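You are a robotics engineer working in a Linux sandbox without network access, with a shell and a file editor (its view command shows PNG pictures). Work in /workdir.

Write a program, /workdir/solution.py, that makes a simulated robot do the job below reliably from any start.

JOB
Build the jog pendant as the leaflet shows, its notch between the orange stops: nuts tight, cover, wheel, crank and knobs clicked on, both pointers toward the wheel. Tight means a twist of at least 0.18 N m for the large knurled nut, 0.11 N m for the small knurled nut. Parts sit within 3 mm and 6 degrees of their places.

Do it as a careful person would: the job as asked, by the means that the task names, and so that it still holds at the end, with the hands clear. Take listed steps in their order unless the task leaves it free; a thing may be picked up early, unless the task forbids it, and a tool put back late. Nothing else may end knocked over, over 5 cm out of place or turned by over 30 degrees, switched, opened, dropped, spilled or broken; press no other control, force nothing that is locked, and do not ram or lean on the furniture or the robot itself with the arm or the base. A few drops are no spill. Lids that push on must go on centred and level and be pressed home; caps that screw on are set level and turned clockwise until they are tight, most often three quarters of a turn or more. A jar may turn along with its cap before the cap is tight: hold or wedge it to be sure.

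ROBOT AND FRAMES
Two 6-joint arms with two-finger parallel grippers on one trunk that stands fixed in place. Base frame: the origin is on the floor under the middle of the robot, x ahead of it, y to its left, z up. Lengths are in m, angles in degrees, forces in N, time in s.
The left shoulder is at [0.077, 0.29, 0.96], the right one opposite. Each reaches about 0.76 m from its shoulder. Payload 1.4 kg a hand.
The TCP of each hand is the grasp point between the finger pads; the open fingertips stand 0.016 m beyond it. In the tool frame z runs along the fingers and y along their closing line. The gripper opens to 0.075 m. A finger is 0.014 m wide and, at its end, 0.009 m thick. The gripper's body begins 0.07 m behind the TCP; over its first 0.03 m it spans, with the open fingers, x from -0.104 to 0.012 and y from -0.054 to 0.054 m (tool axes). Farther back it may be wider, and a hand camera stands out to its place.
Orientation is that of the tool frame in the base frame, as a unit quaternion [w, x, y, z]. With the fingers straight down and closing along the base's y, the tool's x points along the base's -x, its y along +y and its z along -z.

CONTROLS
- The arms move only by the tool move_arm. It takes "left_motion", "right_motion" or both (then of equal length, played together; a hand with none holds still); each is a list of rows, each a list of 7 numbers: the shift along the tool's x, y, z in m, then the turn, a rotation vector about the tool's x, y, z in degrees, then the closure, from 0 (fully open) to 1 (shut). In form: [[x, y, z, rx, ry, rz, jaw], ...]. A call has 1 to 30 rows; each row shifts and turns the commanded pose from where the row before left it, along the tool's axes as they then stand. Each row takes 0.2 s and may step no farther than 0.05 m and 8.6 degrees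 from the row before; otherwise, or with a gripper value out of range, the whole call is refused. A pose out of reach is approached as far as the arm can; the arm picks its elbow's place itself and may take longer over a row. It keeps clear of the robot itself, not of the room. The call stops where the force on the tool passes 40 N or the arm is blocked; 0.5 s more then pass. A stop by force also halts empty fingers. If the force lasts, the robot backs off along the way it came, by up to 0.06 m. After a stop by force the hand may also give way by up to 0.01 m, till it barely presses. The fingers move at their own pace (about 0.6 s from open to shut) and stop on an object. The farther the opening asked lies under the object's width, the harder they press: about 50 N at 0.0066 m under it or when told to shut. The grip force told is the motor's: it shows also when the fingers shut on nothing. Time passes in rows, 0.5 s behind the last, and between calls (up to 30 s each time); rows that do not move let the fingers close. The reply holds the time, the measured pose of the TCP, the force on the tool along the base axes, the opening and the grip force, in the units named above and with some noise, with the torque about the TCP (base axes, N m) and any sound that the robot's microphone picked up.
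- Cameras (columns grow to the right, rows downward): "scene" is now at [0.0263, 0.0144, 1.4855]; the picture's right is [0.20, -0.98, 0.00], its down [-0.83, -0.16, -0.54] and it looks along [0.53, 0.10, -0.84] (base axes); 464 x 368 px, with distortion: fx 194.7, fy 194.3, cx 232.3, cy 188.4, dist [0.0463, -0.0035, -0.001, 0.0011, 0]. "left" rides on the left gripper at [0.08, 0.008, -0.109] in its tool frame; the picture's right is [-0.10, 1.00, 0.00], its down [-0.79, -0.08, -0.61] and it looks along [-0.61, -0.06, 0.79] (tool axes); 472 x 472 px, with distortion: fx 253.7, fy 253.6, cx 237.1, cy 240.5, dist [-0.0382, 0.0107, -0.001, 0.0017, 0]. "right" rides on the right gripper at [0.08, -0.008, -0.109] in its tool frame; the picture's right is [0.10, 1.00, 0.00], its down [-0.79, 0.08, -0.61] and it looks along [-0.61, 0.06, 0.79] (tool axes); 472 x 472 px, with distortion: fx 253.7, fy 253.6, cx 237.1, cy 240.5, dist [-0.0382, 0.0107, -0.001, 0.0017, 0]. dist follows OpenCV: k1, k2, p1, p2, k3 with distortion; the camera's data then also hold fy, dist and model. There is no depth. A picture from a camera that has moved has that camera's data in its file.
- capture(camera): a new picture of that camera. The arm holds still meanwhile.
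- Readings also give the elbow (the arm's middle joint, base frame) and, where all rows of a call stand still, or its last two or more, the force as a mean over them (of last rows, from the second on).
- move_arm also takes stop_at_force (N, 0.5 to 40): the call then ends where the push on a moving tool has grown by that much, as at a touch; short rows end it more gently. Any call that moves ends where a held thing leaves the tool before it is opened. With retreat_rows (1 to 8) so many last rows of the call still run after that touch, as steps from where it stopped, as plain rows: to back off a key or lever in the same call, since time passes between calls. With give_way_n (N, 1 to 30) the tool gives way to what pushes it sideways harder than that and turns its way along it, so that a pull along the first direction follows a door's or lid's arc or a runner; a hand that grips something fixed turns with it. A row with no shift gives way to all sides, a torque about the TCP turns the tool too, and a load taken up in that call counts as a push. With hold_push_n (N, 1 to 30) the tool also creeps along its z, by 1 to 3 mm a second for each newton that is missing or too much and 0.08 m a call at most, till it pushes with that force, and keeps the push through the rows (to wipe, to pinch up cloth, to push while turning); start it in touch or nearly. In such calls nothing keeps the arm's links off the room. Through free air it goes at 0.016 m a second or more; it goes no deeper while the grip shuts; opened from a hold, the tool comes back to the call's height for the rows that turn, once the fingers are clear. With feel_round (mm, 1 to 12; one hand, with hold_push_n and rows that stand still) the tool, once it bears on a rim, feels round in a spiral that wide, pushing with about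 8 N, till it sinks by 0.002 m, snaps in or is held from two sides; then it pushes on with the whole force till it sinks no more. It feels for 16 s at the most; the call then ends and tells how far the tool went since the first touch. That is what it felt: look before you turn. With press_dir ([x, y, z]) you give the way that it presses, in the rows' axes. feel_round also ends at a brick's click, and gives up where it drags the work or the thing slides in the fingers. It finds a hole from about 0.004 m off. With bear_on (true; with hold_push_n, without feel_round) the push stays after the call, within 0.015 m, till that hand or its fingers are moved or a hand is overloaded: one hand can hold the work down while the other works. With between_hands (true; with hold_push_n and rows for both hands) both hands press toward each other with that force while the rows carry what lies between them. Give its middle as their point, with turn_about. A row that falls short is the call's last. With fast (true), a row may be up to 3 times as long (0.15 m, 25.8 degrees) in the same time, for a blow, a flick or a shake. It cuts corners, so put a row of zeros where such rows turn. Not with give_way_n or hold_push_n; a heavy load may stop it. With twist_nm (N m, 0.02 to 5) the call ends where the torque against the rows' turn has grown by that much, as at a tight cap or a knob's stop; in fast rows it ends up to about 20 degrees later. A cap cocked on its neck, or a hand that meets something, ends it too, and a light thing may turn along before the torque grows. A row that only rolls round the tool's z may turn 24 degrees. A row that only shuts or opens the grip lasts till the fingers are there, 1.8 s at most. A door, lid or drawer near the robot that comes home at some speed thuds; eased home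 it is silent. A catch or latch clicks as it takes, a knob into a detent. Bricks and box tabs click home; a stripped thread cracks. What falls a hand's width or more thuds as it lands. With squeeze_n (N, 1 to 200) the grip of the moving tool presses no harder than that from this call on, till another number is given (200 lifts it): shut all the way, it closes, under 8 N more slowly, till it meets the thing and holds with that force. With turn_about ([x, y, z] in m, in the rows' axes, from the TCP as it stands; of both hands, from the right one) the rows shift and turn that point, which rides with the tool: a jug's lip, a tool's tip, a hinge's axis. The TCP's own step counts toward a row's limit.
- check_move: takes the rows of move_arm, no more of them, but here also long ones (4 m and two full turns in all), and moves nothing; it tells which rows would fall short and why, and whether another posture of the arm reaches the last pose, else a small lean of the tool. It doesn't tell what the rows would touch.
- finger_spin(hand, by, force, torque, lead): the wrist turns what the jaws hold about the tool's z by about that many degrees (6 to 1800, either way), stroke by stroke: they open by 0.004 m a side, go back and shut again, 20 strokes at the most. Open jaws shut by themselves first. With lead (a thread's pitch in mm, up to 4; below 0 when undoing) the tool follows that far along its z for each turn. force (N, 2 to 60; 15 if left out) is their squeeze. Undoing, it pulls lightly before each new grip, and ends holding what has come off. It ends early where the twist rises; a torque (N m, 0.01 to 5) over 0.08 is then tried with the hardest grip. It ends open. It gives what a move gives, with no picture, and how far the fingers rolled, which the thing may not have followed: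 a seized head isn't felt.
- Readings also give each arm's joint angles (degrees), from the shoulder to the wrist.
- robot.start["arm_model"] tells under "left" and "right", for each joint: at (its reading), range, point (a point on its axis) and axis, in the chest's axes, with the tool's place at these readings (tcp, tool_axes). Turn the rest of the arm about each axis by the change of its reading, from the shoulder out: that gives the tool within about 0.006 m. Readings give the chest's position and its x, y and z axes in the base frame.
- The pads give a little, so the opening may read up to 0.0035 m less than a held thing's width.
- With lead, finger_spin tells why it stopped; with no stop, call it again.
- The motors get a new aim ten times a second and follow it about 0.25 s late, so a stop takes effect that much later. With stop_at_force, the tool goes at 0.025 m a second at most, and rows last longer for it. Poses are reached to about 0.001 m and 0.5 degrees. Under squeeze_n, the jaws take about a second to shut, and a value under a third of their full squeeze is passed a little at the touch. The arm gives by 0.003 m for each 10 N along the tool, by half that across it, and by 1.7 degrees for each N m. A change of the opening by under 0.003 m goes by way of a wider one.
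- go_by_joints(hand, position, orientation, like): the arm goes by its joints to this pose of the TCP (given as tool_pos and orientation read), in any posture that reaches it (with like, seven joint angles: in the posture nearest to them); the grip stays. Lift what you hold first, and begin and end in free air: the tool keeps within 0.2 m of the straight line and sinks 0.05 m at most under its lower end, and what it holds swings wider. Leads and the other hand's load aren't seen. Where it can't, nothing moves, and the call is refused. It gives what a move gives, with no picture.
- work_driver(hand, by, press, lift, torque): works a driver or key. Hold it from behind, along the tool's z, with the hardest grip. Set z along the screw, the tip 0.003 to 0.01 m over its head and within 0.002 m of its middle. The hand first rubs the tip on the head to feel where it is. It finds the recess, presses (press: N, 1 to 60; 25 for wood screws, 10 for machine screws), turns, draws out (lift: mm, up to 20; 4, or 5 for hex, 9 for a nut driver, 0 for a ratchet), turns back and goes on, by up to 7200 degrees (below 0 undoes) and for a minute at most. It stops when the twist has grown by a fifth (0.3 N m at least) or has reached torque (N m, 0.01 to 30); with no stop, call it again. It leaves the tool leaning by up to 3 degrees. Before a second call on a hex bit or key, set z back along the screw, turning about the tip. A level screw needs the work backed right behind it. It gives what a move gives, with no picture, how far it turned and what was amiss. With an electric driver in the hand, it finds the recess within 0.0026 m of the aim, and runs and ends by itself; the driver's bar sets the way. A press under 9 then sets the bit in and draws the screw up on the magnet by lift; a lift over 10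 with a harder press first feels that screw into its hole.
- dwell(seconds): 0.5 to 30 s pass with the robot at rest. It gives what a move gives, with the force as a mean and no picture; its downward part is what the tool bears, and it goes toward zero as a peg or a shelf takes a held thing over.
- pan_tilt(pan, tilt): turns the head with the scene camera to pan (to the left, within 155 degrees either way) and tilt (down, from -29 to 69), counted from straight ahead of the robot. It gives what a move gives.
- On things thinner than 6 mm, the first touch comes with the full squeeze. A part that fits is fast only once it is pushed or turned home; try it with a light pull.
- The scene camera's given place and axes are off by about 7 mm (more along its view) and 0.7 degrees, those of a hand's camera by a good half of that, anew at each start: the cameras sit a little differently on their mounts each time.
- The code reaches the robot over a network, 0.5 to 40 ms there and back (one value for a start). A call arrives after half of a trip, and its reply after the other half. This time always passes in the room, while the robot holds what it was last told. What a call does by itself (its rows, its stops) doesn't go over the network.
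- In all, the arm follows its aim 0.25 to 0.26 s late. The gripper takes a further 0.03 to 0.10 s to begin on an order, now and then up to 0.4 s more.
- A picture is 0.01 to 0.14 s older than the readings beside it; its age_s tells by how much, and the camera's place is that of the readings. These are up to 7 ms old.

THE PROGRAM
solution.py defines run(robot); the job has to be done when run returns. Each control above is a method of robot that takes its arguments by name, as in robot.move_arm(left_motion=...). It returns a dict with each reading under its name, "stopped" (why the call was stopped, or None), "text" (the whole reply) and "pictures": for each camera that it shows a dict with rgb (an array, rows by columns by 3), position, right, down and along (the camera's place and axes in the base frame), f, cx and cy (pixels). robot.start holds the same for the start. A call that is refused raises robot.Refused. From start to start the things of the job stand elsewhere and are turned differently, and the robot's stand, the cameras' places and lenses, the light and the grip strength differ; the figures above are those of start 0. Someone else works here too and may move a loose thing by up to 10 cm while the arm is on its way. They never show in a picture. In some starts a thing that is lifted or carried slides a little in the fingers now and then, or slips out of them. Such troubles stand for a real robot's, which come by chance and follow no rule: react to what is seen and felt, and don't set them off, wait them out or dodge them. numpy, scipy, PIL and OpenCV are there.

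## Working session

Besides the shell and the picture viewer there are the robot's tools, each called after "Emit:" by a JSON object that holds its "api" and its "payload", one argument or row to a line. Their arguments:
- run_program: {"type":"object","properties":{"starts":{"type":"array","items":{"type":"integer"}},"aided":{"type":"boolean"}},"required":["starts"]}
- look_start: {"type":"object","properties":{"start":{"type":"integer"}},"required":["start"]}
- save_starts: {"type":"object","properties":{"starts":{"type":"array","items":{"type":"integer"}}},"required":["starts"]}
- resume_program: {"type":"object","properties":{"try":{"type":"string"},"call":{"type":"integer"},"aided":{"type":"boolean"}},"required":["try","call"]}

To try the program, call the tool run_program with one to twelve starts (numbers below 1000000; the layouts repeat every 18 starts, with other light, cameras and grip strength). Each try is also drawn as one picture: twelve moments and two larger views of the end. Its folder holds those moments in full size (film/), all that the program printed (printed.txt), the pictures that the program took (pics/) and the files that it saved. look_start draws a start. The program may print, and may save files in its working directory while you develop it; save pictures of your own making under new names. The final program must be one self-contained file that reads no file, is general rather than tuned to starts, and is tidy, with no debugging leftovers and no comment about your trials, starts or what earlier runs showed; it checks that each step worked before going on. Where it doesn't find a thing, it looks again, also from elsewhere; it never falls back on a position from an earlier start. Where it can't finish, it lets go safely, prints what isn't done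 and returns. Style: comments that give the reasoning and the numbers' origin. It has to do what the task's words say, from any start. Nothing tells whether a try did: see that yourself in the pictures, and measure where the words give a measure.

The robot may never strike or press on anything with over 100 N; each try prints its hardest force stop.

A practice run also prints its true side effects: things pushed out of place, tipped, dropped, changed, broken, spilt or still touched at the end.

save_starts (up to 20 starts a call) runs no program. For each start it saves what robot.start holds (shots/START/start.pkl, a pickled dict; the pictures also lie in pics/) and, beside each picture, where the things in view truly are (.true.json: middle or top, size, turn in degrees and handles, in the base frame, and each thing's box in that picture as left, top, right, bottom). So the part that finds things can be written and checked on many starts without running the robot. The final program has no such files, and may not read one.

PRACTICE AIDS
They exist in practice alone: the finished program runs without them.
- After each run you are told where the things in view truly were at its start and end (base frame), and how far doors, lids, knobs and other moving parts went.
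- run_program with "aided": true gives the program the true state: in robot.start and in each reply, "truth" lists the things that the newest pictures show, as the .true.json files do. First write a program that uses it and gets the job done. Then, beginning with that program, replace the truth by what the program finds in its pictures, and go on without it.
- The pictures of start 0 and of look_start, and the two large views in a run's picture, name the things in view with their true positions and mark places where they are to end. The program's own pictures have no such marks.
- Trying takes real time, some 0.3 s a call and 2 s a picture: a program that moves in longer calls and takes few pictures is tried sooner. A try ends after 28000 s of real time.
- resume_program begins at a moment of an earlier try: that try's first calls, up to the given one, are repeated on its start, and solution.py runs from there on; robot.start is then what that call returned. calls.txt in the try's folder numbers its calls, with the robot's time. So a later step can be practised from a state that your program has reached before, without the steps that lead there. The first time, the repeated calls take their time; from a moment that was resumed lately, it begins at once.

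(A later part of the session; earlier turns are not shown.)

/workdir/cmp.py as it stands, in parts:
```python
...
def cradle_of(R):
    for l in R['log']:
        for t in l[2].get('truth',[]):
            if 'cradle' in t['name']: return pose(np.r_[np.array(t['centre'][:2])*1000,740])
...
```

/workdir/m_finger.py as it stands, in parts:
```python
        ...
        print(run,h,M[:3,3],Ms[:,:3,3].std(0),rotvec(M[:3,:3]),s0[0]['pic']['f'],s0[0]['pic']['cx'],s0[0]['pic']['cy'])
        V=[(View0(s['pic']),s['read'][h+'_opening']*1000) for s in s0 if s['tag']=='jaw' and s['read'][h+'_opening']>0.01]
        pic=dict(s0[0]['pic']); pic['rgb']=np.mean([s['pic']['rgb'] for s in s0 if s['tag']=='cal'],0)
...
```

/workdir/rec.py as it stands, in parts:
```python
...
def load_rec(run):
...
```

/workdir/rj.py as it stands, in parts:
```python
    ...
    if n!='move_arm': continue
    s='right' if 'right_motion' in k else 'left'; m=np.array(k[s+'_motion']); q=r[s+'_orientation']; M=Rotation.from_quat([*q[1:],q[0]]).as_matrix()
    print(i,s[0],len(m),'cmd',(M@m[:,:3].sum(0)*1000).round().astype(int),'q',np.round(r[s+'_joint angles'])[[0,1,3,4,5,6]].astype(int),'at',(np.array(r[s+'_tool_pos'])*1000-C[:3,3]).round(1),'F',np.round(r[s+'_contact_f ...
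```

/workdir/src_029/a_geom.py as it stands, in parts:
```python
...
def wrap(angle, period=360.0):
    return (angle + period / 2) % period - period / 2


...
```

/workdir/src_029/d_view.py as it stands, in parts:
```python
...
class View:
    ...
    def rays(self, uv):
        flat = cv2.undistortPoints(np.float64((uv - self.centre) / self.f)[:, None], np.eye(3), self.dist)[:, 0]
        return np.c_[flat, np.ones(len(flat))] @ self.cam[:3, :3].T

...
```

```bash
cd /workdir; cat cmp.py | head -30; cat > q23.py <<'E'
# nut angle relative to its shaft over the last strokes
from cmp import *
import re
for run in sys.argv[1:]:
    R=load_rec(run); C=cradle_of(R); print('==',run)
    last={}
    for i,(n,k,r) in enumerate(R['log']):
        for t in r.get('truth',[]):
            p=np.array(t['centre'])*1000-C[:3,3]
            if 35<p[2]<62 and abs(p[1])<6:
                key=('nut' if 'nut' in t['name'] else 'shaft' if 'switch' in t['name'] or 'encoder' in t['name'] else 'ring' if 'ring' in t['name'] else 'cover' if 'cover' in t['name'] else None, int(np.argmin(abs(p[0]-np.array([-44,-10,46])))))
                last[key]=(t['yaw'],p[2],i)
        if n=='move_arm' and k.get('twist_nm'):
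            m=np.array(k.get('left_motion',k.get('right_motion')))
            if len(m)>20:
                s='left' if 'left_motion' in k else 'right'
                x=np.array(r[s+'_tool_pos'])*1000-C[:3,3]; j=int(np.argmin(abs(x[0]-np.array([-44,-10,46]))))
                nxt=R['log'][i+1][2]
                print(i,j,k['twist_nm'],re.findall(r'row \d+',r['stopped'] or ''),r.get('heard') or '','T',r[s+'_wrist_torque'][2],{a:v for (a,b),v in last.items() if b==j and a in('nut','shaft','ring')})
E
python3 q23.py 029_start12 029_start3 029_start4 | sed 's/np.float64//g; s/\(\.[0-9]\)[0-9]\{4,\}/\1/g' | cut -c1-170
```

```text
# cmp.py RUN name from to : estimate vs truth per view
from dev import *
import sys
def cradle_of(R):
    for l in R['log']:
        for t in l[2].get('truth',[]):
            if 'cradle' in t['name']: return pose(np.r_[np.array(t['centre'][:2])*1000,740])
def rows(R,name,a=0,b=9999):
    C=cradle_of(R); k=[n for n,kk in NAMES.items() if kk.name==name][0]
    for i in sorted(R['views']):
        if a<=i<=b:
            tr=[t for t in R['caps'][i-1][2].get('truth',[]) if t['name']==k]
            for n,T in R['views'][i]['things']:
                if n==name:
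                    c=KN[n].shape.corners; mid=apply(T,(c.min(0)*[1,1,0]+c.max(0))/2)
                    for t in tr:
                        p=apply(inv(C),np.array(t['centre'])*1000)
                        if np.linalg.norm(p-mid)<12: yield i,p,mid-p,wrap(t['yaw']+90),wrap(yaw_of(T)-t['yaw']-90),t['tilt'],tilt_of(T)
if __name__=='__main__':
    R=load_rec(sys.argv[1]); last=None
    for r in rows(R,sys.argv[2],int(sys.argv[3]),int(sys.argv[4])):
        print('#%d'%r[0],r[1].round(),'err',r[2].round(1),'yaw %d err %.1f tilt %d/%.1f'%r[3:])
== 029_start12
888 0 0.17 []  T 0.0 {'shaft': (179.0, (43.0), 888), 'nut': (80.0, (49.0), 888)}
893 0 0.17 []  T 0.12 {'shaft': (179.0, (43.0), 893), 'nut': (20.0, (49.0), 893)}
900 0 0.17 ['row 16']  T -0.06 {'shaft': (179.0, (43.0), 900), 'nut': (2.0, (49.0), 900)}
905 0 0.17 ['row 7']  T 0.07 {'shaft': (179.0, (43.0), 905), 'nut': (-4.0, (49.0), 905)}
1050 1 0.17 []  T 0.04 {'shaft': (89.0, (43.0), 1050), 'nut': (43.0, (50.0), 1050)}
1059 1 0.17 []  T 0.2 {'shaft': (89.0, (43.0), 1059), 'nut': (-16.0, (49.0), 1059)}
1066 1 0.17 ['row 10']  T 0.02 {'shaft': (89.0, (43.0), 1066), 'nut': (-21.0, (49.0), 1066)}
1071 1 0.17 ['row 14']  T -0.02 {'shaft': (89.0, (43.0), 1071), 'nut': (-27.0, (49.0), 1071)}
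1221 2 0.261 []  T 0.05 {'shaft': (-28.0, (46.0), 1221), 'ring': (-62.0, (48.0), 1221), 'nut': (-28.0, (55.0), 1221)}
1228 2 0.261 []  T 0.2 {'shaft': (-28.0, (46.0), 1228), 'ring': (-62.0, (48.0), 1228), 'nut': (-88.0, (55.0), 1228)}
1235 2 0.261 ['row 19'] pop T 0.11 {'shaft': (-29.0, (46.0), 1235), 'ring': (-66.0, (49.0), 1235), 'nut': (-109.0, (56.0), 1235)}
1306 2 0.261 ['row 4']  T -0.01 {'shaft': (-29.0, (46.0), 1306), 'ring': (-63.0, (48.0), 1306), 'nut': (-110.0, (55.0), 1306)}
1311 2 0.261 ['row 4'] pop T 0.15 {'shaft': (-30.0, (47.0), 1311), 'ring': (-66.0, (49.0), 1311), 'nut': (-113.0, (56.0), 1311)}
1368 2 0.261 ['row 3'] pop T 0.11 {'shaft': (-30.0, (46.0), 1368), 'ring': (-66.0, (49.0), 1368), 'nut': (-113.0, (56.0), 1368)}
1419 2 0.261 ['row 3'] pop T 0.11 {'shaft': (-30.0, (47.0), 1419), 'ring': (-66.0, (49.0), 1419), 'nut': (-113.0, (56.0), 1419)}
1500 2 0.261 ['row 7'] pop T 0.1 {'shaft': (-31.0, (46.0), 1500), 'ring': (-65.0, (49.0), 1500), 'nut': (-120.0, (56.0), 1500)}
1560 2 0.261 ['row 4']  T 0.01 {'shaft': (-30.0, (46.0), 1560), 'ring': (-62.0, (48.0), 1560), 'nut': (-117.0, (55.0), 1560)}
1567 2 0.261 ['row 4']  T 0.0 {'shaft': (-30.0, (46.0), 1567), 'ring': (-62.0, (48.0), 1567), 'nut': (-117.0, (55.0), 1567)}
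== 029_start3
784 0 0.17 []  T 0.1 {'shaft': (180.0, (43.0), 784), 'nut': (-65.0, (49.0), 784)}
789 0 0.17 ['row 30']  T -0.01 {'shaft': (180.0, (43.0), 789), 'nut': (-98.0, (49.0), 789)}
794 0 0.17 ['row 12']  T 0.0 {'shaft': (180.0, (43.0), 794), 'nut': (-99.0, (49.0), 794)}
959 1 0.17 []  T 0.1 {'shaft': (-1.0, (43.0), 959), 'nut': (174.0, (49.0), 959)}
964 1 0.17 ['row 17']  T 0.01 {'shaft': (0.0, (43.0), 964), 'nut': (144.0, (49.0), 964)}
969 1 0.17 ['row 7']  T -0.04 {'shaft': (-1.0, (43.0), 969), 'nut': (136.0, (49.0), 969)}
1102 2 0.261 []  T 0.05 {'shaft': (-156.0, (46.0), 1102), 'ring': (-84.0, (48.0), 1102), 'nut': (-26.0, (55.0), 1102)}
1107 2 0.261 ['row 30']  T 0.02 {'shaft': (-156.0, (46.0), 1107), 'ring': (-84.0, (48.0), 1107), 'nut': (-63.0, (55.0), 1107)}
1114 2 0.261 ['row 19']  T 0.0 {'shaft': (-156.0, (46.0), 1114), 'ring': (-84.0, (48.0), 1114), 'nut': (-74.0, (55.0), 1114)}
1121 2 0.261 ['row 5'] pop T 0.15 {'shaft': (-158.0, (47.0), 1121), 'ring': (-88.0, (49.0), 1121), 'nut': (-80.0, (56.0), 1121)}
== 029_start4
1104 0 0.17 []  T 0.13 {'shaft': (90.0, (43.0), 1104), 'nut': (8.0, (49.0), 1104)}
1111 0 0.17 ['row 18']  T -0.02 {'shaft': (90.0, (43.0), 1111), 'nut': (-3.0, (49.0), 1111)}
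1116 0 0.17 ['row 3']  T -0.06 {'shaft': (90.0, (43.0), 1116), 'nut': (-6.0, (49.0), 1116)}
1321 1 0.17 []  T 0.06 {'shaft': (180.0, (43.0), 1321), 'nut': (-28.0, (49.0), 1321)}
1326 1 0.17 []  T 0.18 {'shaft': (180.0, (43.0), 1326), 'nut': (-86.0, (49.0), 1326)}
1331 1 0.17 ['row 7']  T -0.03 {'shaft': (-180.0, (43.0), 1331), 'nut': (-89.0, (49.0), 1331)}
1336 1 0.17 ['row 8']  T -0.02 {'shaft': (-180.0, (43.0), 1336), 'nut': (-90.0, (49.0), 1336)}
1472 2 0.261 []  T 0.05 {'shaft': (150.0, (46.0), 1472), 'ring': (67.0, (48.0), 1472), 'nut': (-30.0, (55.0), 1472)}
1477 2 0.261 []  T 0.23 {'shaft': (150.0, (46.0), 1477), 'ring': (67.0, (48.0), 1477), 'nut': (-88.0, (55.0), 1477)}
1484 2 0.261 ['row 9']  T 0.04 {'shaft': (150.0, (46.0), 1484), 'ring': (67.0, (48.0), 1484), 'nut': (-91.0, (55.0), 1484)}
1489 2 0.261 ['row 9']  T 0.02 {'shaft': (150.0, (46.0), 1489), 'ring': (67.0, (48.0), 1489), 'nut': (-91.0, (55.0), 1489)}
```

```bash
cd /workdir; cat > q23.py <<'E'
# nut angle since it was put on, over the last strokes
from cmp import *
import re
for run in sys.argv[1:]:
    R=load_rec(run); C=cradle_of(R); print('==',run)
    tot={}; last={}; out={0:[],1:[],2:[]}; free={0:[],1:[],2:[]}
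    for i,(n,k,r) in enumerate(R['log']):
        for t in r.get('truth',[]):
            p=np.array(t['centre'])*1000-C[:3,3]
            if 47<p[2]<60 and abs(p[1])<6 and 'nut' in t['name']:
                j=int(np.argmin(abs(p[0]-np.array([-44,-10,46]))))
                if j in tot: tot[j]+=wrap(last[j]-t['yaw'])
                last[j]=t['yaw']
        if n=='move_arm' and k.get('twist_nm'):
            m=np.array(k.get('left_motion',k.get('right_motion'))); s='left' if 'left_motion' in k else 'right'
            x=np.array(r[s+'_tool_pos'])*1000-C[:3,3]; j=int(np.argmin(abs(x[0]-np.array([-44,-10,46]))))
            if j not in tot:
                if j not in last: continue
                y=[t['yaw'] for t in R['log'][i-1][2].get('truth',[])+R['log'][i-2][2].get('truth',[])+R['log'][i-3][2].get('truth',[]) if 'nut' in t['name'] and abs(t['centre'][0]*1000-C[0,3]-[-44,-10,46][j])<5 and t['centre'][2]>.787]
                tot[j]=wrap(y[-1]-last[j]) if y else 76
            if tot[j]>930: out[j].append('%d:%s%.2f%s'%(tot[j],'S' if r['stopped'] else '',r[s+'_wrist_torque'][2],'POP' if 'pop' in str(r.get('heard')) else '')); ask=k['twist_nm']; out[j][-1]=out[j][-1]; free[j].append(ask)
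    for j in out:
        if out[j]: print(j,'ask %.2f'%free[j][-1],' '.join(out[j]))
E
python3 q23.py 026_start5 027_start{0,2,7,9} 028_start{9,10,11} 029_start{1,3,4,12,15} 2>&1 | cut -c1-220
```

```text
== 026_start5
0 ask 0.30 961:-0.01 1034:0.07 1076:0.08 1077:0.08 1077:0.04 1077:0.09 1077:0.06 1077:0.12 1080:0.10 1080:0.09 1080:0.12 1080:0.10 1080:0.09 1080:0.11 1080:0.09 1080:-0.02 1080:0.09 1080:0.05 1080:0.10 1080:0.03 1080:S-0
2 ask 0.30 949:0.08 1021:0.08 1087:0.22 1093:S-0.02 1093:S0.04 1103:S0.07POP 1103:S-0.02
== 027_start0
0 ask 0.14 969:0.07 1028:0.10 1068:S-0.03 1073:S-0.01
1 ask 0.14 961:0.05 1018:0.06 1067:S-0.04 1069:S0.08
2 ask 0.21 964:0.10 1023:0.00 1082:0.15 1092:S-0.03 1092:S-0.10
== 027_start2
== 027_start7
0 ask 0.14 943:0.05 1003:0.03 1062:0.14 1069:S0.01 1071:S-0.01
1 ask 0.14 936:0.02 997:0.07 1056:0.12 1069:S0.00 1070:S-0.01
2 ask 0.21 959:0.03 1020:-0.02 1079:0.14 1089:S0.05 1090:S0.00
== 027_start9
== 028_start9
== 028_start10
== 028_start11
0 ask 0.15 957:0.05 1017:0.09 1070:0.18 1071:S0.00 1071:S-0.05 1070:S0.00 1070:S-0.01 1051:-0.06 1069:S-0.02 1071:S-0.02
1 ask 0.15 961:0.06 1021:0.08 1071:S-0.04 1072:S-0.06
2 ask 0.22 961:0.09 1022:0.06 1081:0.14 1090:S-0.08 1092:S0.02 1092:S-0.02 1092:S-0.01 1092:S-0.03 1092:S0.02 1074:-0.10 1090:S0.00 1091:S0.03
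== 029_start1
0 ask 0.17 944:0.19 1016:0.04 1073:S-0.04 1074:S-0.03
1 ask 0.17 953:0.13 1012:0.07 1065:0.10 1078:0.14 1077:S-0.11 1078:S0.06
2 ask 0.26 997:0.17 1056:0.00 1093:0.23 1108:S0.13POP 1106:S-0.03POP
== 029_start3
0 ask 0.17 984:0.12 1043:0.10 1076:S-0.01 1077:S0.00
1 ask 0.17 982:0.09 1041:0.10 1071:S0.01 1079:S-0.04
2 ask 0.26 994:0.05 1055:0.05 1092:S0.02 1103:S0.00 1109:S0.15POP
== 029_start4
0 ask 0.17 1001:0.09 1061:0.13 1072:S-0.02 1075:S-0.06
1 ask 0.17 954:0.06 1013:0.06 1071:0.18 1074:S-0.03 1075:S-0.02
2 ask 0.26 973:0.08 1033:0.05 1091:0.23 1094:S0.04 1094:S0.02
== 029_start12
0 ask 0.17 936:0.11 996:0.00 1056:0.12 1074:S-0.06 1080:S0.07
1 ask 0.17 950:0.07 1010:0.04 1069:0.20 1074:S0.02 1080:S-0.02
2 ask 0.26 957:0.09 1017:0.05 1077:0.20 1098:S0.11POP 1099:S-0.01 1102:S0.15POP 1102:S0.11POP 1102:S0.11POP 1109:S0.10POP 1106:S0.01 1106:S0.00
== 029_start15
0 ask 0.17 950:0.10 1010:0.07 1068:0.18 1080:S-0.01 1080:S0.02
1 ask 0.17 949:0.09 1008:0.06 1067:0.13 1073:S-0.05 1080:S0.02
```

```bash
cd /workdir; cat > q24.py <<'E'
# calls with the truth of shell and cover
from cmp import *
R=load_rec(sys.argv[1]); C=cradle_of(R); last=None
for i in range(int(sys.argv[2]),int(sys.argv[3])+1):
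    n,k,r=R['log'][i]
    tr={t['name'].split()[-1]:(tuple((np.array(t['centre'])*1000-C[:3,3]).round().astype(int).tolist()),int(wrap(t['yaw']+90)),t['tilt']) for t in r.get('truth',[]) if any(w in t['name'] for w in sys.argv[4:] or ('shell','cover'))}
    if n!='move_arm': continue
    s='right' if 'right_motion' in k else 'left'; m=np.array(k[s+'_motion']); q=r[s+'_orientation']; M=Rotation.from_quat([*q[1:],q[0]]).as_matrix()
    F=np.round(r[s+'_contact_force']).astype(int)
    if tr!=last or r.get('heard') or abs(F).max()>7:
        print(i,s[0],len(m),'cmd',(M@m[:,:3].sum(0)*1000).round().astype(int),'at',(np.array(r[s+'_tool_pos'])*1000-C[:3,3]).round().astype(int),'op %.0f'%(1000*r[s+'_opening']),'F',F,r.get('heard') or '',*[f'{a}{b}'.replace(' ','') for a,b in tr.items()])
    last=tr
E
python3 q24.py 029_start1 1002 1152 | cut -c1-150; echo; python3 q24.py 029_start3 1120 1200 | cut -c1-150
```

```text
1002 l 1 cmd [0 0 0] at [41 -7 72] op 26 F [-4  2  0]  shell((0,0,23),0,0) cover((0,0,39),2,0)
1003 l 30 cmd [1 4 0] at [43 -9 72] op 25 F [-2  0  0] pop shell((0,0,23),0,0) cover((0,0,40),-3,1)
1004 l 1 cmd [0 0 0] at [45 -6 73] op 33 F [0 0 0]  shell((0,0,23),0,0) cover((1,0,40),0,1)
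1016 l 5 cmd [1 0 2] at [-32  -5  64] op 70 F [-8  6  1]  shell((0,0,23),0,0) cover((1,0,40),0,1)
1021 l 1 cmd [0 0 0] at [-30  -6  42] op 58 F [ 2 -1  1]  shell((0,0,23),0,0) cover((1,0,40),-1,1)
1022 l 1 cmd [0 0 0] at [-30  -6  42] op 70 F [-6  4  0]  shell((0,0,23),0,0) cover((1,0,40),-1,0)
1037 l 1 cmd [0 0 0] at [27 -6 48] op 58 F [ 2  0 -1]  shell((0,0,23),0,0) cover((0,0,40),0,0)
1038 l 1 cmd [0 0 0] at [27 -6 48] op 70 F [-1  0  0]  shell((0,0,23),0,0) cover((1,0,40),0,0)
1059 r 10 cmd [  0   1 -25] at [-27  24  64] op 0 F [ 1  2 11] snap shell((0,0,23),0,0) cover((0,0,39),-1,0)
1079 l 6 cmd [1 0 3] at [ 45 -10  86] op 34 F [-9  6  0]  shell((0,0,23),0,0) cover((0,0,39),-1,0)
1085 l 30 cmd [-1  4  1] at [45 -8 72] op 25 F [-4  4  0] pop shell((0,0,23),0,0) cover((0,-1,40),-1,1)
1086 l 1 cmd [0 0 0] at [45 -9 72] op 34 F [ 2 -2 -1]  shell((0,0,23),0,0) cover((0,0,40),-1,1)
1087 l 1 cmd [0 0 0] at [ 43 -10  73] op 42 F [-4  4  0]  shell((0,0,23),0,0) cover((0,0,40),-1,0)
1090 l 5 cmd [-1 -1 18] at [43 -9 89] op 70 F [10 -7 -1]  shell((0,0,23),0,0) cover((0,0,40),-1,0)
1103 l 1 cmd [0 0 0] at [-30  -6  42] op 58 F [ 6 -4  0]  shell((0,0,23),0,0) cover((0,-1,40),-1,1)
1104 l 1 cmd [0 0 0] at [-30  -9  45] op 70 F [-8  3  1]  shell((0,0,23),0,0) cover((0,-1,40),-1,0)
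1107 l 6 cmd [53  2 12] at [24 -6 92] op 70 F [ 8 -6  0]  shell((0,0,23),0,0) cover((0,-1,40),-1,0)
1123 l 1 cmd [0 0 0] at [26 -7 44] op 58 F [-6  6 -1]  shell((0,-1,23),0,0) cover((0,0,40),0,1)
1126 l 6 cmd [ 2  0 66] at [21 -4 97] op 57 F [ 2 -1 -6]  shell((-5,3,75),0,2) cover((-5,3,91),0,3)
1127 l 5 cmd [ 4 -3 14] at [ 26  -6 112] op 57 F [-1  1 -4]  shell((0,0,89),0,0) cover((0,0,105),0,1)
1128 l 10 cmd [-57   6   0] at [-28 -25 114] op 57 F [ 8 -6 -3]  shell((-47,0,90),-45,0) cover((-47,0,107),-45,1)
1129 l 5 cmd [  0  -1 -16] at [-28 -27 103] op 57 F [ 0  0 -1]  shell((-46,-1,80),-45,1) cover((-46,-1,97),-45,0)
1130 l 5 cmd [-1  1 -7] at [-30 -25  94] op 57 F [-7  5 -3]  shell((-48,0,72),-45,0) cover((-48,0,89),-46,1)
1132 l 4 cmd [ 0 -1 -8] at [-29 -26  87] op 57 F [-2  2 -3]  shell((-48,1,64),-43,0) cover((-48,1,81),-44,1)
1134 l 4 cmd [ 0 -1  0] at [-29 -28  88] op 57 F [ 0 -1 -2]  shell((-48,-1,65),-43,0) cover((-48,-1,81),-44,1)
1136 l 4 cmd [ 0  0 -1] at [-31 -28  87] op 57 F [-3  3 -2]  shell((-49,-1,64),-43,0) cover((-49,-1,81),-44,1)
1138 l 4 cmd [0 0 0] at [-31 -26  87] op 57 F [-1  2 -3]  shell((-50,0,64),-43,0) cover((-50,0,81),-44,1)
1140 l 4 cmd [0 0 0] at [-31 -26  87] op 57 F [ 1 -1 -2]  shell((-49,0,65),-43,0) cover((-49,0,81),-44,1)
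1142 l 9 cmd [  0   0 -22] at [-30 -27  65] op 57 F [ 2 -3 -2]  shell((-49,-1,42),-43,0) cover((-49,-1,59),-44,1)
1143 l 10 cmd [  0   0 -25] at [-29 -28  53] op 57 F [0 0 3]  shell((-48,-2,32),-43,0) cover((-48,-1,49),-44,0)
1144 l 14 cmd [ 0  0 35] at [-30 -26  67] op 57 F [-4  3 -4]  shell((-51,0,44),-43,1) cover((-51,0,61),-43,1)
1145 r 1 cmd [0 0 0] at [-215 -373  201] op 0 F [0 2 0]  shell((-51,0,45),-43,1) cover((-51,0,61),-43,1)
1146 l 5 cmd [-2  1 36] at [-34 -24 101] op 57 F [ 0 -1 -4]  shell((-53,2,79),-43,1) cover((-53,2,96),-43,2)
1147 l 5 cmd [ 2 -2  9] at [-33 -26 113] op 57 F [ 0  1 -5]  shell((-52,0,90),-43,1) cover((-51,0,107),-43,1)
1148 l 13 cmd [-279  196  110] at [-193  273  210] op 57 F [ 0 -1 -2]  shell((-221,268,195),3,9) cover((-219,269,211),2,10)
1149 l 5 cmd [-19   5   0] at [-195  274  212] op 57 F [ 4 -2 -5]  shell((-222,269,195),3,9) cover((-219,270,212),3,10)
1150 l 1 cmd [0 0 0] at [-226  279  215] op 65 F [2 0 0] thud, thud, thud, thud shell((-310,340,-705),90,19) cover((-145,214,-734),119,0)
1151 r 1 cmd [0 0 0] at [-215 -373  201] op 8 F [1 0 0]  shell((-309,339,-705),91,19) cover((-145,214,-734),119,0)

1120 l 1 cmd [0 0 0] at [46 -6 69] op 25 F [ 2 -1  2]  shell((0,0,23),0,0) cover((0,0,39),0,0)
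1121 l 30 cmd [-4  3  0] at [46 -6 70] op 25 F [0 0 0] pop shell((0,0,23),0,0) cover((0,1,40),-4,1)
1122 l 1 cmd [0 0 0] at [48 -7 71] op 34 F [ 4 -1  0]  shell((0,0,23),0,0) cover((0,0,40),0,1)
1123 l 1 cmd [0 0 0] at [48 -7 72] op 42 F [0 0 1]  shell((0,0,23),0,0) cover((0,0,40),1,1)
1125 l 1 cmd [0 0 0] at [48 -7 72] op 70 F [1 0 0]  shell((0,0,23),0,0) cover((0,0,40),1,0)
1152 l 5 cmd [-1  0 41] at [28 -3 70] op 57 F [ 0  0 -4]  shell((-1,0,50),0,0) cover((-1,0,67),1,1)
1153 l 5 cmd [ 2 -1 17] at [30 -5 87] op 57 F [ 0  0 -4]  shell((1,0,66),0,0) cover((1,-1,83),0,0)
1154 l 10 cmd [-59   3   8] at [-26 -29  97] op 57 F [ 2 -1 -4]  shell((-46,-3,76),-45,0) cover((-46,-3,93),-44,1)
1156 l 5 cmd [ -1   3 -12] at [-26 -26  88] op 57 F [ 1  0 -3]  shell((-46,-1,67),-47,1) cover((-46,-1,84),-46,1)
1158 l 4 cmd [ 0  0 -2] at [-27 -24  88] op 57 F [-1  0 -4]  shell((-48,0,67),-47,1) cover((-48,0,84),-47,1)
1160 l 4 cmd [ 0 -1 -1] at [-27 -25  91] op 57 F [ 1 -1 -3]  shell((-45,-1,70),-47,1) cover((-46,-1,87),-46,1)
1162 l 3 cmd [ 0  0 -3] at [-27 -25  89] op 57 F [ 1  0 -2]  shell((-46,0,68),-47,1) cover((-47,0,85),-46,1)
1164 l 9 cmd [  0   0 -22] at [-26 -26  70] op 57 F [-2  0 -1]  shell((-45,-1,50),-47,1) cover((-46,0,66),-46,1)
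1165 l 10 cmd [  1   0 -25] at [-24 -26  53] op 57 F [ 0 -1  1]  shell((-45,0,33),-47,1) cover((-46,0,49),-47,1)
1166 l 14 cmd [ 0  0 35] at [-28 -24  72] op 57 F [ 0  0 -5]  shell((-47,1,52),-47,1) cover((-47,1,69),-46,1)
1168 l 5 cmd [ 0  2 42] at [-27 -24 116] op 57 F [ 4 -2 -4]  shell((-47,0,93),-47,1) cover((-47,1,110),-47,1)
1169 l 5 cmd [ 0 -1 -8] at [-27 -25 113] op 57 F [-6  3 -3]  shell((-46,1,92),-47,1) cover((-47,1,108),-47,1)
1170 l 10 cmd [-15  39  -3] at [-24  21 107] op 57 F [ 2  0 -4]  shell((-54,24,87),-2,1) cover((-55,24,104),-2,0)
1171 l 5 cmd [  0  -1 -14] at [-24  20  97] op 57 F [ 0  0 -1]  shell((-53,24,78),-2,1) cover((-54,24,95),-1,1)
1172 l 5 cmd [-2 -2 -6] at [-26  18  89] op 57 F [ 4 -1 -3]  shell((-56,22,69),-1,1) cover((-57,22,86),-1,1)
1174 l 2 cmd [ 1  2 -5] at [-28  20  84] op 57 F [-2  1 -2]  shell((-57,22,64),-2,1) cover((-58,22,81),-1,1)
1176 l 5 cmd [2 1 1] at [-24  18  85] op 57 F [ 1  0 -2]  shell((-54,22,65),-2,1) cover((-54,21,82),-1,1)
1178 l 4 cmd [0 0 0] at [-25  19  83] op 57 F [-5  2 -4]  shell((-55,22,64),-2,1) cover((-56,22,80),-1,1)
1180 l 9 cmd [  0   0 -22] at [-25  18  64] op 57 F [ 3  0 -2]  shell((-55,22,44),-2,1) cover((-55,22,61),-1,1)
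1181 l 10 cmd [  0   0 -25] at [-24  18  50] op 57 F [2 0 4]  shell((-54,22,32),-2,1) cover((-55,22,49),-1,1)
1182 l 14 cmd [ 0  0 35] at [-27  20  65] op 57 F [-1  0 -6]  shell((-57,23,47),-2,1) cover((-58,23,64),-1,1)
1183 l 1 cmd [0 0 0] at [-27  20  70] op 65 F [ 2 -1 -2]  shell((-55,19,31),-1,7) cover((-54,16,46),-1,7)
1185 l 1 cmd [0 0 0] at [-26  20  75] op 70 F [-8  1  1]  shell((-55,19,31),-1,7) cover((-54,16,46),-1,7)
1188 l 5 cmd [  0   1 -14] at [-26  -4  72] op 70 F [3 0 2]  shell((-55,19,32),-1,6) cover((-53,17,47),0,6)
1190 l 4 cmd [-1  2 -9] at [-27  -1  71] op 70 F [3 0 5] snap shell((-54,19,33),-1,7) cover((-53,19,48),0,7)
1194 l 3 cmd [-1  0 -3] at [-26  -1  70] op 70 F [-1  1 10]  shell((-54,19,33),-1,7) cover((-53,19,48),0,7)
1196 l 3 cmd [-1 -1 -2] at [-26  -2  70] op 70 F [-1  0  8]  shell((-54,19,33),-1,7) cover((-52,19,48),0,7)
1198 l 3 cmd [-1  0 -2] at [-26  -2  69] op 70 F [ 0  1 10]  shell((-54,19,33),-1,7) cover((-52,19,48),0,7)
1200 l 3 cmd [-1  0 -2] at [-26  -3  69] op 70 F [ 1  0 12]  shell((-54,19,32),-1,7) cover((-52,19,48),0,7)
```

```bash
cd /workdir; P="landed|shoved|errand|grip|TROUBLE" W=130 ./ev 029_start12 380 629 | head -50; python3 cmp.py 029_start12 "cable gland" 128 150 | head -30
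```

```text
384 errand gland left 1.36 yaw -32.86 lean 20 open 32.80
397 grip 17.50 18.80
411 landed gland 1 [1.0 0.2 -11.3 -0.2 0.3 0] 5.40 aim [0 0] home 0 stand 11.50
416 landed gland 2 [0.9 0.8 -11.0 0 0.1 0] 5.60 aim [0.4 0.7] home 0 stand 11.51
421 landed gland 3 [3.0 -1.1 -14.5 0 -0.1 -0.1] 8.90 aim [0.6 1.1] home 0 stand 13.63
425 shoved gland [3.4 -0.8 -14.8 0.3 -0.8 -0.5] 7.40 home 0.00
430 landed gland 4 [3.4 -1.2 -14.6 -0.2 -0.4 -0.2] 7 aim [-0.9 -2.1] home 0 stand 13.34
445 landed gland 5 [0.9 2.4 -11.6 -0.1 -0.2 -0.2] 4.50 aim [-0.9 -2.1] home 0 stand 10.42
450 landed gland 6 [0.8 2.4 -11.4 0 0.0 -0.2] 3 aim [-0.8 -1.7] home 0 stand 10.24
457 shoved gland [1.2 2.4 -11.4 1.0 -0.7 -0.8] 3 home 0.00
462 landed gland 7 [0 -0.8 -14.7 -0.3 0 0.1] 6.40 aim [-0.7 -1.2] home 0 stand 13.29
467 landed gland 8 [1.0 4.0 -11.0 -0.2 0.7 0.1] 4.50 aim [-1.2 -3.4] home 0 stand 9.73
478 landed gland 9 [0.4 1.5 -14.8 0 -0.3 0.2] 6.10 aim [-1.0 -1.4] home 0 stand 13.37
483 shoved gland [1.3 1.7 -11.2 1.2 -1.0 -0.7] 4.80 home 0.00
488 landed gland 10 [1.2 3.2 -11.2 -0.1 0.5 0.6] 4.90 aim [-1.3 -3.3] home 0 stand 9.96
493 landed gland 11 [2.6 0.2 -14.4 -0.2 0.2 0.5] 5.80 aim [-1.1 0.4] home 0 stand 13.07
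498 landed gland 12 [2.2 -1.1 -14.3 -0.2 0.1 0.2] 5.80 aim [-1.1 0.4] home 0 stand 12.91
504 shoved gland [2.7 -0.9 -14.5 0.5 -0.7 -0.5] 5.70 home 0.00
513 landed gland 13 [1.3 0.6 -11.0 0.4 0.6 0.2] 3.70 aim [-1.0 0.4] home 0 stand 9.67
518 landed gland 14 [2.9 -1.0 -14.4 -0.2 0 0.2] 4.50 aim [-1.0 0.8] home 0 stand 13.02
523 landed gland 15 [2.3 -0.7 -14.2 0 0.1 0.2] 6.10 aim [-1.0 0.8] home 0 stand 12.84
528 shoved gland [2.7 -0.5 -14.6 0.7 -1.0 -0.5] 5.60 home 0.00
533 landed gland 16 [0.1 -1.5 -14.3 -0.2 1.0 0.2] 5.80 aim [-0.9 0.7] home 0 stand 12.89
546 landed gland 17 [0.4 0.4 -14.4 0.1 0 0.1] 6.30 aim [-1.1 0.7] home 0 stand 12.94
551 landed gland 18 [1.3 3.0 -11.1 0 0.2 -0.1] 4.70 aim [-1.3 -4.5] home 0 stand 9.71
556 shoved gland [1.4 3.3 -11.1 0.1 -0.2 -0.3] 5.70 home 0.00
561 landed gland 19 [1.5 3.4 -11.1 0.4 0.3 -0.2] 5.70 aim [-1.3 -4.7] home 0 stand 9.78
566 landed gland 20 [1.3 3.7 -10.8 0.6 0.9 -0.3] 5.70 aim [-1.3 -4.9] home 0 stand 9.58
567 TROUBLE the gland does not go into its place
585 errand gland left 0.50 yaw -0.19 lean 10 open 32.80
595 grip 17.90 18.80
615 landed gland 1 [-0.4 -0.9 -13.3 0.1 0 -0.1] 9.20 aim [0 0.0] home 0 stand 12.72
622 landed gland 2 [0.6 0.2 -0.1 0.1 -0.2 0] 6.10 aim [-0.7 -0.4] home 0.93 stand -0.23
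#128 [ 36. 352.   7.] err [0.4 0.8 0.1] yaw -33 err -0.9 tilt 0/0.1
#129 [ 36. 352.   7.] err [0.4 0.8 0.1] yaw -33 err -0.9 tilt 0/0.1
#130 [ 36. 352.   7.] err [0.4 0.8 0.1] yaw -33 err -0.9 tilt 0/0.1
#131 [ 36. 352.   7.] err [0.4 0.8 0.1] yaw -33 err -0.9 tilt 0/0.1
#132 [ 36. 352.   7.] err [0.4 0.8 0.1] yaw -33 err -0.9 tilt 0/0.1
#133 [ 36. 352.   7.] err [0.4 0.8 0.1] yaw -33 err -0.9 tilt 0/0.1
#134 [ 36. 352.   7.] err [0.4 0.8 0.1] yaw -33 err -0.9 tilt 0/0.1
#135 [ 36. 352.   7.] err [0.4 0.8 0.1] yaw -33 err -0.9 tilt 0/0.1
#136 [ 36. 352.   7.] err [0.4 0.8 0.1] yaw -33 err -0.9 tilt 0/0.1
#137 [ 36. 352.   7.] err [0.4 0.8 0.1] yaw -33 err -0.9 tilt 0/0.1
#138 [ 36. 352.   7.] err [0.4 0.8 0.1] yaw -33 err -0.9 tilt 0/0.1
#139 [ 36. 352.   7.] err [0.4 0.8 0.1] yaw -33 err -0.9 tilt 0/0.1
#140 [ 36. 352.   7.] err [0.4 0.8 0.1] yaw -33 err -0.9 tilt 0/0.1
#141 [ 36. 352.   7.] err [0.4 0.8 0.1] yaw -33 err -0.9 tilt 0/0.1
#142 [ 36. 352.   7.] err [0.4 0.8 0.1] yaw -33 err -0.9 tilt 0/0.1
#143 [ 36. 352.   7.] err [0.4 0.8 0.1] yaw -33 err -0.9 tilt 0/0.1
#144 [ 36. 352.   7.] err [0.4 0.8 0.1] yaw -33 err -0.9 tilt 0/0.1
#145 [ 36. 352.   7.] err [-0.7  1.7  0.4] yaw -33 err 0.1 tilt 0/0.2
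#146 [ 36. 352.   7.] err [-3.6  1.8  1.1] yaw -33 err 0.1 tilt 0/0.2
#147 [ 36. 352.   7.] err [-3.4  1.2  1. ] yaw -33 err 0.2 tilt 0/0.1
#148 [ 36. 352.   7.] err [-3.3  0.5 -0.1] yaw -33 err 0.1 tilt 0/0.2
#149 [ 36. 352.   7.] err [-3.3  1.   0.4] yaw -33 err 0.4 tilt 0/0.3
#150 [ 36. 352.   7.] err [-2.6  1.   0.6] yaw -33 err 0.1 tilt 0/0.2
```

```bash
cd /workdir; python3 cmp.py 029_start12 "cable gland" 150 230 | awk 'NR%2==1' | cut -c1-80 | head -42; P="hold|down|grip" W=130 ./ev 029_start12 394 420
```

```text
#150 [ 36. 352.   7.] err [-2.6  1.   0.6] yaw -33 err 0.1 tilt 0/0.2
#152 [-87.   2.  51.] err [-0.7 -0.2  2. ] yaw 0 err 0.0 tilt 1/0.2
#154 [-89.  -1.  39.] err [-0.8  0.6  2.5] yaw 0 err -0.1 tilt 1/0.4
#156 [-90.  -1.  35.] err [-0.6  0.3  1.5] yaw 0 err 0.0 tilt 1/0.1
#158 [-92.   1.  39.] err [-0.9 -0.1  1.4] yaw 0 err 0.5 tilt 1/0.8
#160 [-92.   1.  39.] err [-1.   0.2  1. ] yaw 0 err 0.2 tilt 1/0.3
#162 [-90.  -4.  41.] err [-0.7  0.6  1.4] yaw 0 err -0.1 tilt 1/0.4
#164 [-90.  -3.  39.] err [-1.4 -0.1  1.7] yaw 0 err -0.3 tilt 1/0.2
#166 [-90.  -3.  35.] err [-0.4  0.5  2.1] yaw 0 err 0.3 tilt 1/0.2
#168 [-90.  -3.  35.] err [-0.6  0.6  2. ] yaw 1 err -0.2 tilt 1/1.2
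#170 [-90.  -4.  35.] err [-0.6 -0.1  1.4] yaw 0 err 0.0 tilt 2/0.7
#172 [-88.  -4.  42.] err [-0.7  0.1  1.8] yaw 0 err -0.0 tilt 2/0.7
#174 [-89.  -2.  40.] err [-0.9  0.6  1.2] yaw 0 err -0.3 tilt 1/0.1
#176 [-90.  -2.  35.] err [-0.6  0.2  1.8] yaw 1 err -0.2 tilt 2/1.6
#178 [-91.  -1.  38.] err [-1.   0.5  1.9] yaw 0 err -0.4 tilt 1/0.3
#180 [-91.   0.  39.] err [-1.   0.6  1. ] yaw 0 err 0.6 tilt 1/0.8
#182 [-86.  -1.  46.] err [-0.9 -0.1  1.5] yaw 0 err 0.2 tilt 2/0.2
#184 [-90.  -1.  35.] err [-0.8  0.2  1.4] yaw 0 err -0.1 tilt 2/0.7
#186 [-91.   0.  38.] err [-0.7  0.4  1.7] yaw 0 err -0.1 tilt 1/0.1
#188 [-89.   1.  38.] err [-0.7  0.2  1.7] yaw 0 err -0.1 tilt 2/1.0
#190 [-87.  -1.  45.] err [-1.4 -0.1  1.9] yaw 0 err 0.1 tilt 2/0.6
#192 [-89.  -1.  43.] err [-1.2  0.4  1. ] yaw 0 err 0.1 tilt 2/0.2
#194 [-89.  -1.  38.] err [-0.8  0.3  1.9] yaw 0 err 0.1 tilt 2/0.1
#196 [-90.  -4.  35.] err [-0.9  0.3  1.6] yaw 0 err 0.5 tilt 1/0.2
#198 [-90.  -4.  35.] err [-1.  -0.   1.3] yaw 0 err 0.4 tilt 3/1.1
#200 [-90. 100.   7.] err [-0.6  0.3 -0.6] yaw 0 err -0.3 tilt 0/0.0
#202 [-90. 100.   7.] err [-0.8 -0.  -0.3] yaw 0 err -0.2 tilt 0/0.1
#204 [-90. 100.   7.] err [ 0.5 -0.3 -1.1] yaw 0 err -0.3 tilt 0/0.1
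#206 [-90. 100.   7.] err [ 0.6 -0.2 -1. ] yaw 0 err -0.6 tilt 0/0.1
#208 [-91.  -2.  52.] err [0.4 0.1 0.1] yaw 1 err -0.1 tilt 0/0.7
#210 [-88.   1.  41.] err [-0.4  0.1 -0.2] yaw 0 err -0.1 tilt 0/0.2
#212 [-88.   1.  42.] err [ 0.2 -0.2 -0.1] yaw 0 err -0.2 tilt 1/0.2
#214 [-89.   1.  39.] err [ 0.4  0.3 -0.2] yaw 0 err -0.2 tilt 0/0.1
#216 [-89.   0.  25.] err [-0.5  0.   0.6] yaw 0 err -0.2 tilt 0/0.3
#218 [-89.   0.  25.] err [-0.6  0.   0.4] yaw 0 err -0.2 tilt 2/2.1
#220 [-89.   0.  25.] err [-0.2  0.   0.5] yaw 0 err -0.2 tilt 2/0.0
#222 [-89.   0.  25.] err [-0.2  0.   0.5] yaw 0 err -0.2 tilt 2/0.0
#224 [-89.   0.  25.] err [-0.2  0.   0.5] yaw 0 err -0.2 tilt 2/0.0
#226 [-89.   0.  25.] err [-0.2  0.   0.5] yaw 0 err -0.2 tilt 2/0.0
#228 [-89.   0.  25.] err [-0.2  0.   0.5] yaw 0 err -0.2 tilt 2/0.0
#230 [-89.   0.  25.] err [-0.2  0.   0.5] yaw 0 err -0.2 tilt 2/0.0
396 down [0.4 -0.1 -0.9 0.1 0.3 0.3] tips 8.15 1.10
397 grip 17.50 18.80
398 hold 0.62 0.58 [0.4 0 0.4 0 0.7 0.1] open 17.50 #150
400 hold 0.61 0.61 [0 0 0 0.1 0.2 -0.1] open 17.50 #151
404 hold 0.55 0.51 [-0.1 0.2 0.4 0.1 -0.3 0.1] open 17.50 #152
406 hold 0.52 0.49 [-0.1 0.2 0.5 0 0.2 0.2] open 17.50 #153
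408 hold 0.51 0.48 [0.1 0.2 -0.3 0.2 -0.9 0] open 17.50 #154
411 hold 0.54 0.51 [-0.1 0.2 0.3 0 -0.2 0.2] open 17.50 #155
416 hold 0.54 0.51 [-0.1 0.2 0.3 0.1 -0.2 0.1] open 17.50 #156
```

```bash
cd /workdir; grep -n "GLAND" -B1 -A22 src/c_parts.py | sed -n 1,75p; cat z.py
```

```text
224-ENCODER = Kind("encoder", encoder_shape(), 0, [((0, 0, 10.5), 35, ALL_ROUND, 0)])
225:GLAND = Kind("cable gland", gland_shape(), 360,
226-             [((-2, 0, 6), 18.8, ACROSS, 0), ((-4.2, 0, 1.5), 35.8, ALONG, ROUGH),
227-              ((-2, 0, 5), 33, (25, 40, 140, 155, 205, 220, 320, 335), ROUGH + 2)])     # askew, by its corners
228-COVER = Kind("front cover", cover_shape(), 360, [((x, 0, 2), 57.8, ACROSS, cost) for x, cost in LENGTHWISE])
229-RING = Kind("scale ring", washer_shape(26.95, 7.9, 1.1, 5, "metal"), 0, rim_grips(54.8))
230-SMALL_NUT = Kind("small nut", washer_shape(11.2, 5.55, 0.2, 7.65, "metal"), 0, rim_grips(22.3), count=2)
231-LARGE_NUT = Kind("large nut", washer_shape(12.9, 7.35, 0.9, 7.8, "brass"), 0, rim_grips(25.1))
232-WHEEL = Kind("hand wheel", wheel_shape(), 360, rim_grips(45.6))
233-KNOB = Kind("knob", knob_shape(), 360, [((0, 0, 3), 19.8, ALL_ROUND, 0)], count=2)
234-CRANK = Kind("crank", crank_shape(), 0, [((0, 0, 13), 12, ALL_ROUND, 0)])
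235-REST = Kind("board rest", rest_shape(), 180)
236-PEG = Kind("ring peg", peg_shape(), 0)
237-BLOCK = Kind("crank block", block_shape(), 90)
238:LOOSE_KINDS = [SHELL, BOARD, SWITCH, ENCODER, GLAND, COVER, RING, SMALL_NUT, LARGE_NUT, WHEEL, KNOB, CRANK,
239-               REST, PEG, BLOCK]
240-BOARD.may_lean = RING.may_lean = LARGE_NUT.may_lean = True
241-BOARD.stances.append(pose(Z * 12))
242-RING.stances.append(pose(Z * 12))
243-CRANK.stances.append(pose((-13, 0, 4.8), rot(Y * 86.5)))
# z.py RUN name scale half ids : zoomed crops round the estimate of a kind (nearest to the picture centre), with and without edges
from dev import *
import sys
run,name,scale,half=sys.argv[1],sys.argv[2],float(sys.argv[3]),int(sys.argv[4]); R=load_rec(run); ims=[]
for edges in (0,1):
  for i in map(int,sys.argv[5:]):
    v=getview(R,i); Ts=[T for n,T in v.named if n==name]; k=KN[name]
    T=min(Ts,key=lambda T:np.linalg.norm(v.pixels(apply(T,k.middle))-(237,215))); c=v.pixels(apply(T,k.middle)).round().astype(int)
    im=cv2.resize(gam(v.rgb,.7),None,fx=scale,fy=scale,interpolation=cv2.INTER_CUBIC)
    if edges:
        for u in v.edges([(k.shape,T)])[1]: cv2.circle(im,tuple(np.round(((u+.5)*scale-.5)*8).astype(int)),6,(255,0,255),-1,cv2.LINE_AA,3)
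    p=int(300*scale); im=np.pad(im,((p,p),(p,p),(0,0))); s=int(half*scale); x,y=np.clip(c*scale+p,s,im.shape[0]-s).astype(int)
    im=np.ascontiguousarray(im[y-s:y+s,x-s:x+s][::-1,::-1]); cv2.putText(im,str(i),(4,16),0,.55,(255,255,0),2); ims.append(im)
sheet(ims,len(ims)//2)
```

```bash
cd /workdir; P="landed|shoved|errand|grip|TROUBLE|>>" W=110 ./ev 029_start8 700 936 | head -50; python3 q24.py 029_start8 925 936 cover nut | cut -c1-200
```

```text
706 errand near nut right 0.23 yaw 15 lean 0 open 36.30
729 grip 21.70 22.30
742 landed near nut 1 [-0.1 -1.1 -17.5 -0.2 0.7 -0.2] 5 aim [0 0] home 0 stand 16.65
749 landed near nut 2 [-0.1 0 -7.0 0.6 0.5 -0.1] 6.40 aim [0 -0.4] home 0 stand 5.25
754 landed near nut 3 [-0.4 -0.7 -6.3 -2.0 -0.7 0] 5.50 aim [0.1 2.2] home 0 stand 4.63
759 landed near nut 4 [-1.3 -0.8 -6.1 -1.3 -0.1 0.1] 7.30 aim [0.1 2.4] home 0 stand 4.62
776 landed near nut 5 [-0.6 -0.2 -5.9 0.3 0.3 0.1] 4.50 aim [0 2.3] home 0 stand 4.57
781 landed near nut 6 [-0.6 -0.4 -6.0 0.3 0.1 0.1] 4 aim [-0.1 2.2] home 0 stand 4.71
786 landed near nut 7 [-0.8 -0.5 -6.3 0.3 0 0.1] 5.40 aim [-0.1 2.1] home 0 stand 4.96
791 landed near nut 8 [-0.8 -0.7 -6.4 0.4 0 0.1] 4.70 aim [-0.1 2.1] home 0 stand 5.13
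804 landed near nut 9 [-0.6 -1.0 -6.7 0 0.1 -0.2] 4.80 aim [-0.2 2.2] home 0 stand 5.38
809 landed near nut 10 [-0.8 -0.9 -6.7 0.1 0 -0.2] 6.10 aim [-0.2 2.2] home 0 stand 5.30
814 landed near nut 11 [-0.9 -1.0 -6.8 0.1 0 0] 3.50 aim [-0.2 2.3] home 0 stand 5.34
819 landed near nut 12 [-1.0 -0.7 -6.3 0.4 0.4 0.2] 6.60 aim [-0.2 2.3] home 0 stand 4.91
830 landed near nut 13 [-0.5 -1.2 -6.6 0.4 0.3 0.1] 4.40 aim [-0.2 2.3] home 0 stand 5.17
835 landed near nut 14 [-0.6 -1.3 -6.6 0.4 0.4 0.2] 4.20 aim [-0.3 2.3] home 0 stand 5.21
840 landed near nut 15 [-0.6 -1.0 -6.2 0.4 0.5 0.2] 4.80 aim [-0.4 2.3] home 0 stand 4.77
845 landed near nut 16 [-0.4 -1.2 -6.0 0.2 0 0.4] 6.20 aim [-0.4 2.2] home 0 stand 4.59
856 landed near nut 17 [-0.1 -1.1 -6.2 1.0 0.3 -0.1] 5.50 aim [-0.5 2.2] home 0 stand 4.81
861 landed near nut 18 [0 -1.4 -6.3 0.6 0.3 -0.3] 4.40 aim [-0.3 2.4] home 0 stand 4.99
866 landed near nut 19 [-0.5 -1.6 -6.2 0.4 0.3 -0.2] 4.60 aim [0 2.7] home 0 stand 4.86
871 landed near nut 20 [0.1 -1.6 -6.3 0.1 0.1 -0.1] 5.70 aim [-0.3 2.5] home 0 stand 5.01
872 TROUBLE the near nut does not go into its place
891 errand near nut left 0.11 yaw -74.06 lean 0 open 36.30
911 grip 22 22.30
934 heard: pop
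934 TROUBLE a part has sprung off
925 l 4 cmd [-1  0  0] at [-47  -8  87] op 22 F [-1  2  0]  cover((0,0,39),0,0) nut((-45,1,73),113,2)
927 l 4 cmd [-1  0 -1] at [-47  -9  86] op 22 F [-6  4  1]  cover((0,0,39),0,0) nut((-45,1,72),113,2)
929 l 4 cmd [-1  0 -1] at [-48  -8  84] op 22 F [ 0 -1 -1]  cover((0,0,39),0,0) nut((-48,2,69),113,1)
931 l 6 cmd [ 0  0 -6] at [-48  -7  78] op 22 F [0 0 1]  cover((0,0,39),0,0) nut((-47,1,64),113,2)
932 l 4 cmd [ 0  0 -9] at [-46  -8  70] op 22 F [-1  0  1]  cover((0,0,39),0,0) nut((-46,1,56),113,2)
934 l 4 cmd [ 0  0 -9] at [-46  -8  66] op 22 F [1 0 4] pop cover((0,0,39),0,1) nut((-44,0,52),113,1)
936 l 10 cmd [ 0  0 25] at [-48  -8  80] op 22 F [ 2 -1 -2]  cover((-3,2,52),0,1) nut((-47,2,66),113,1)
```

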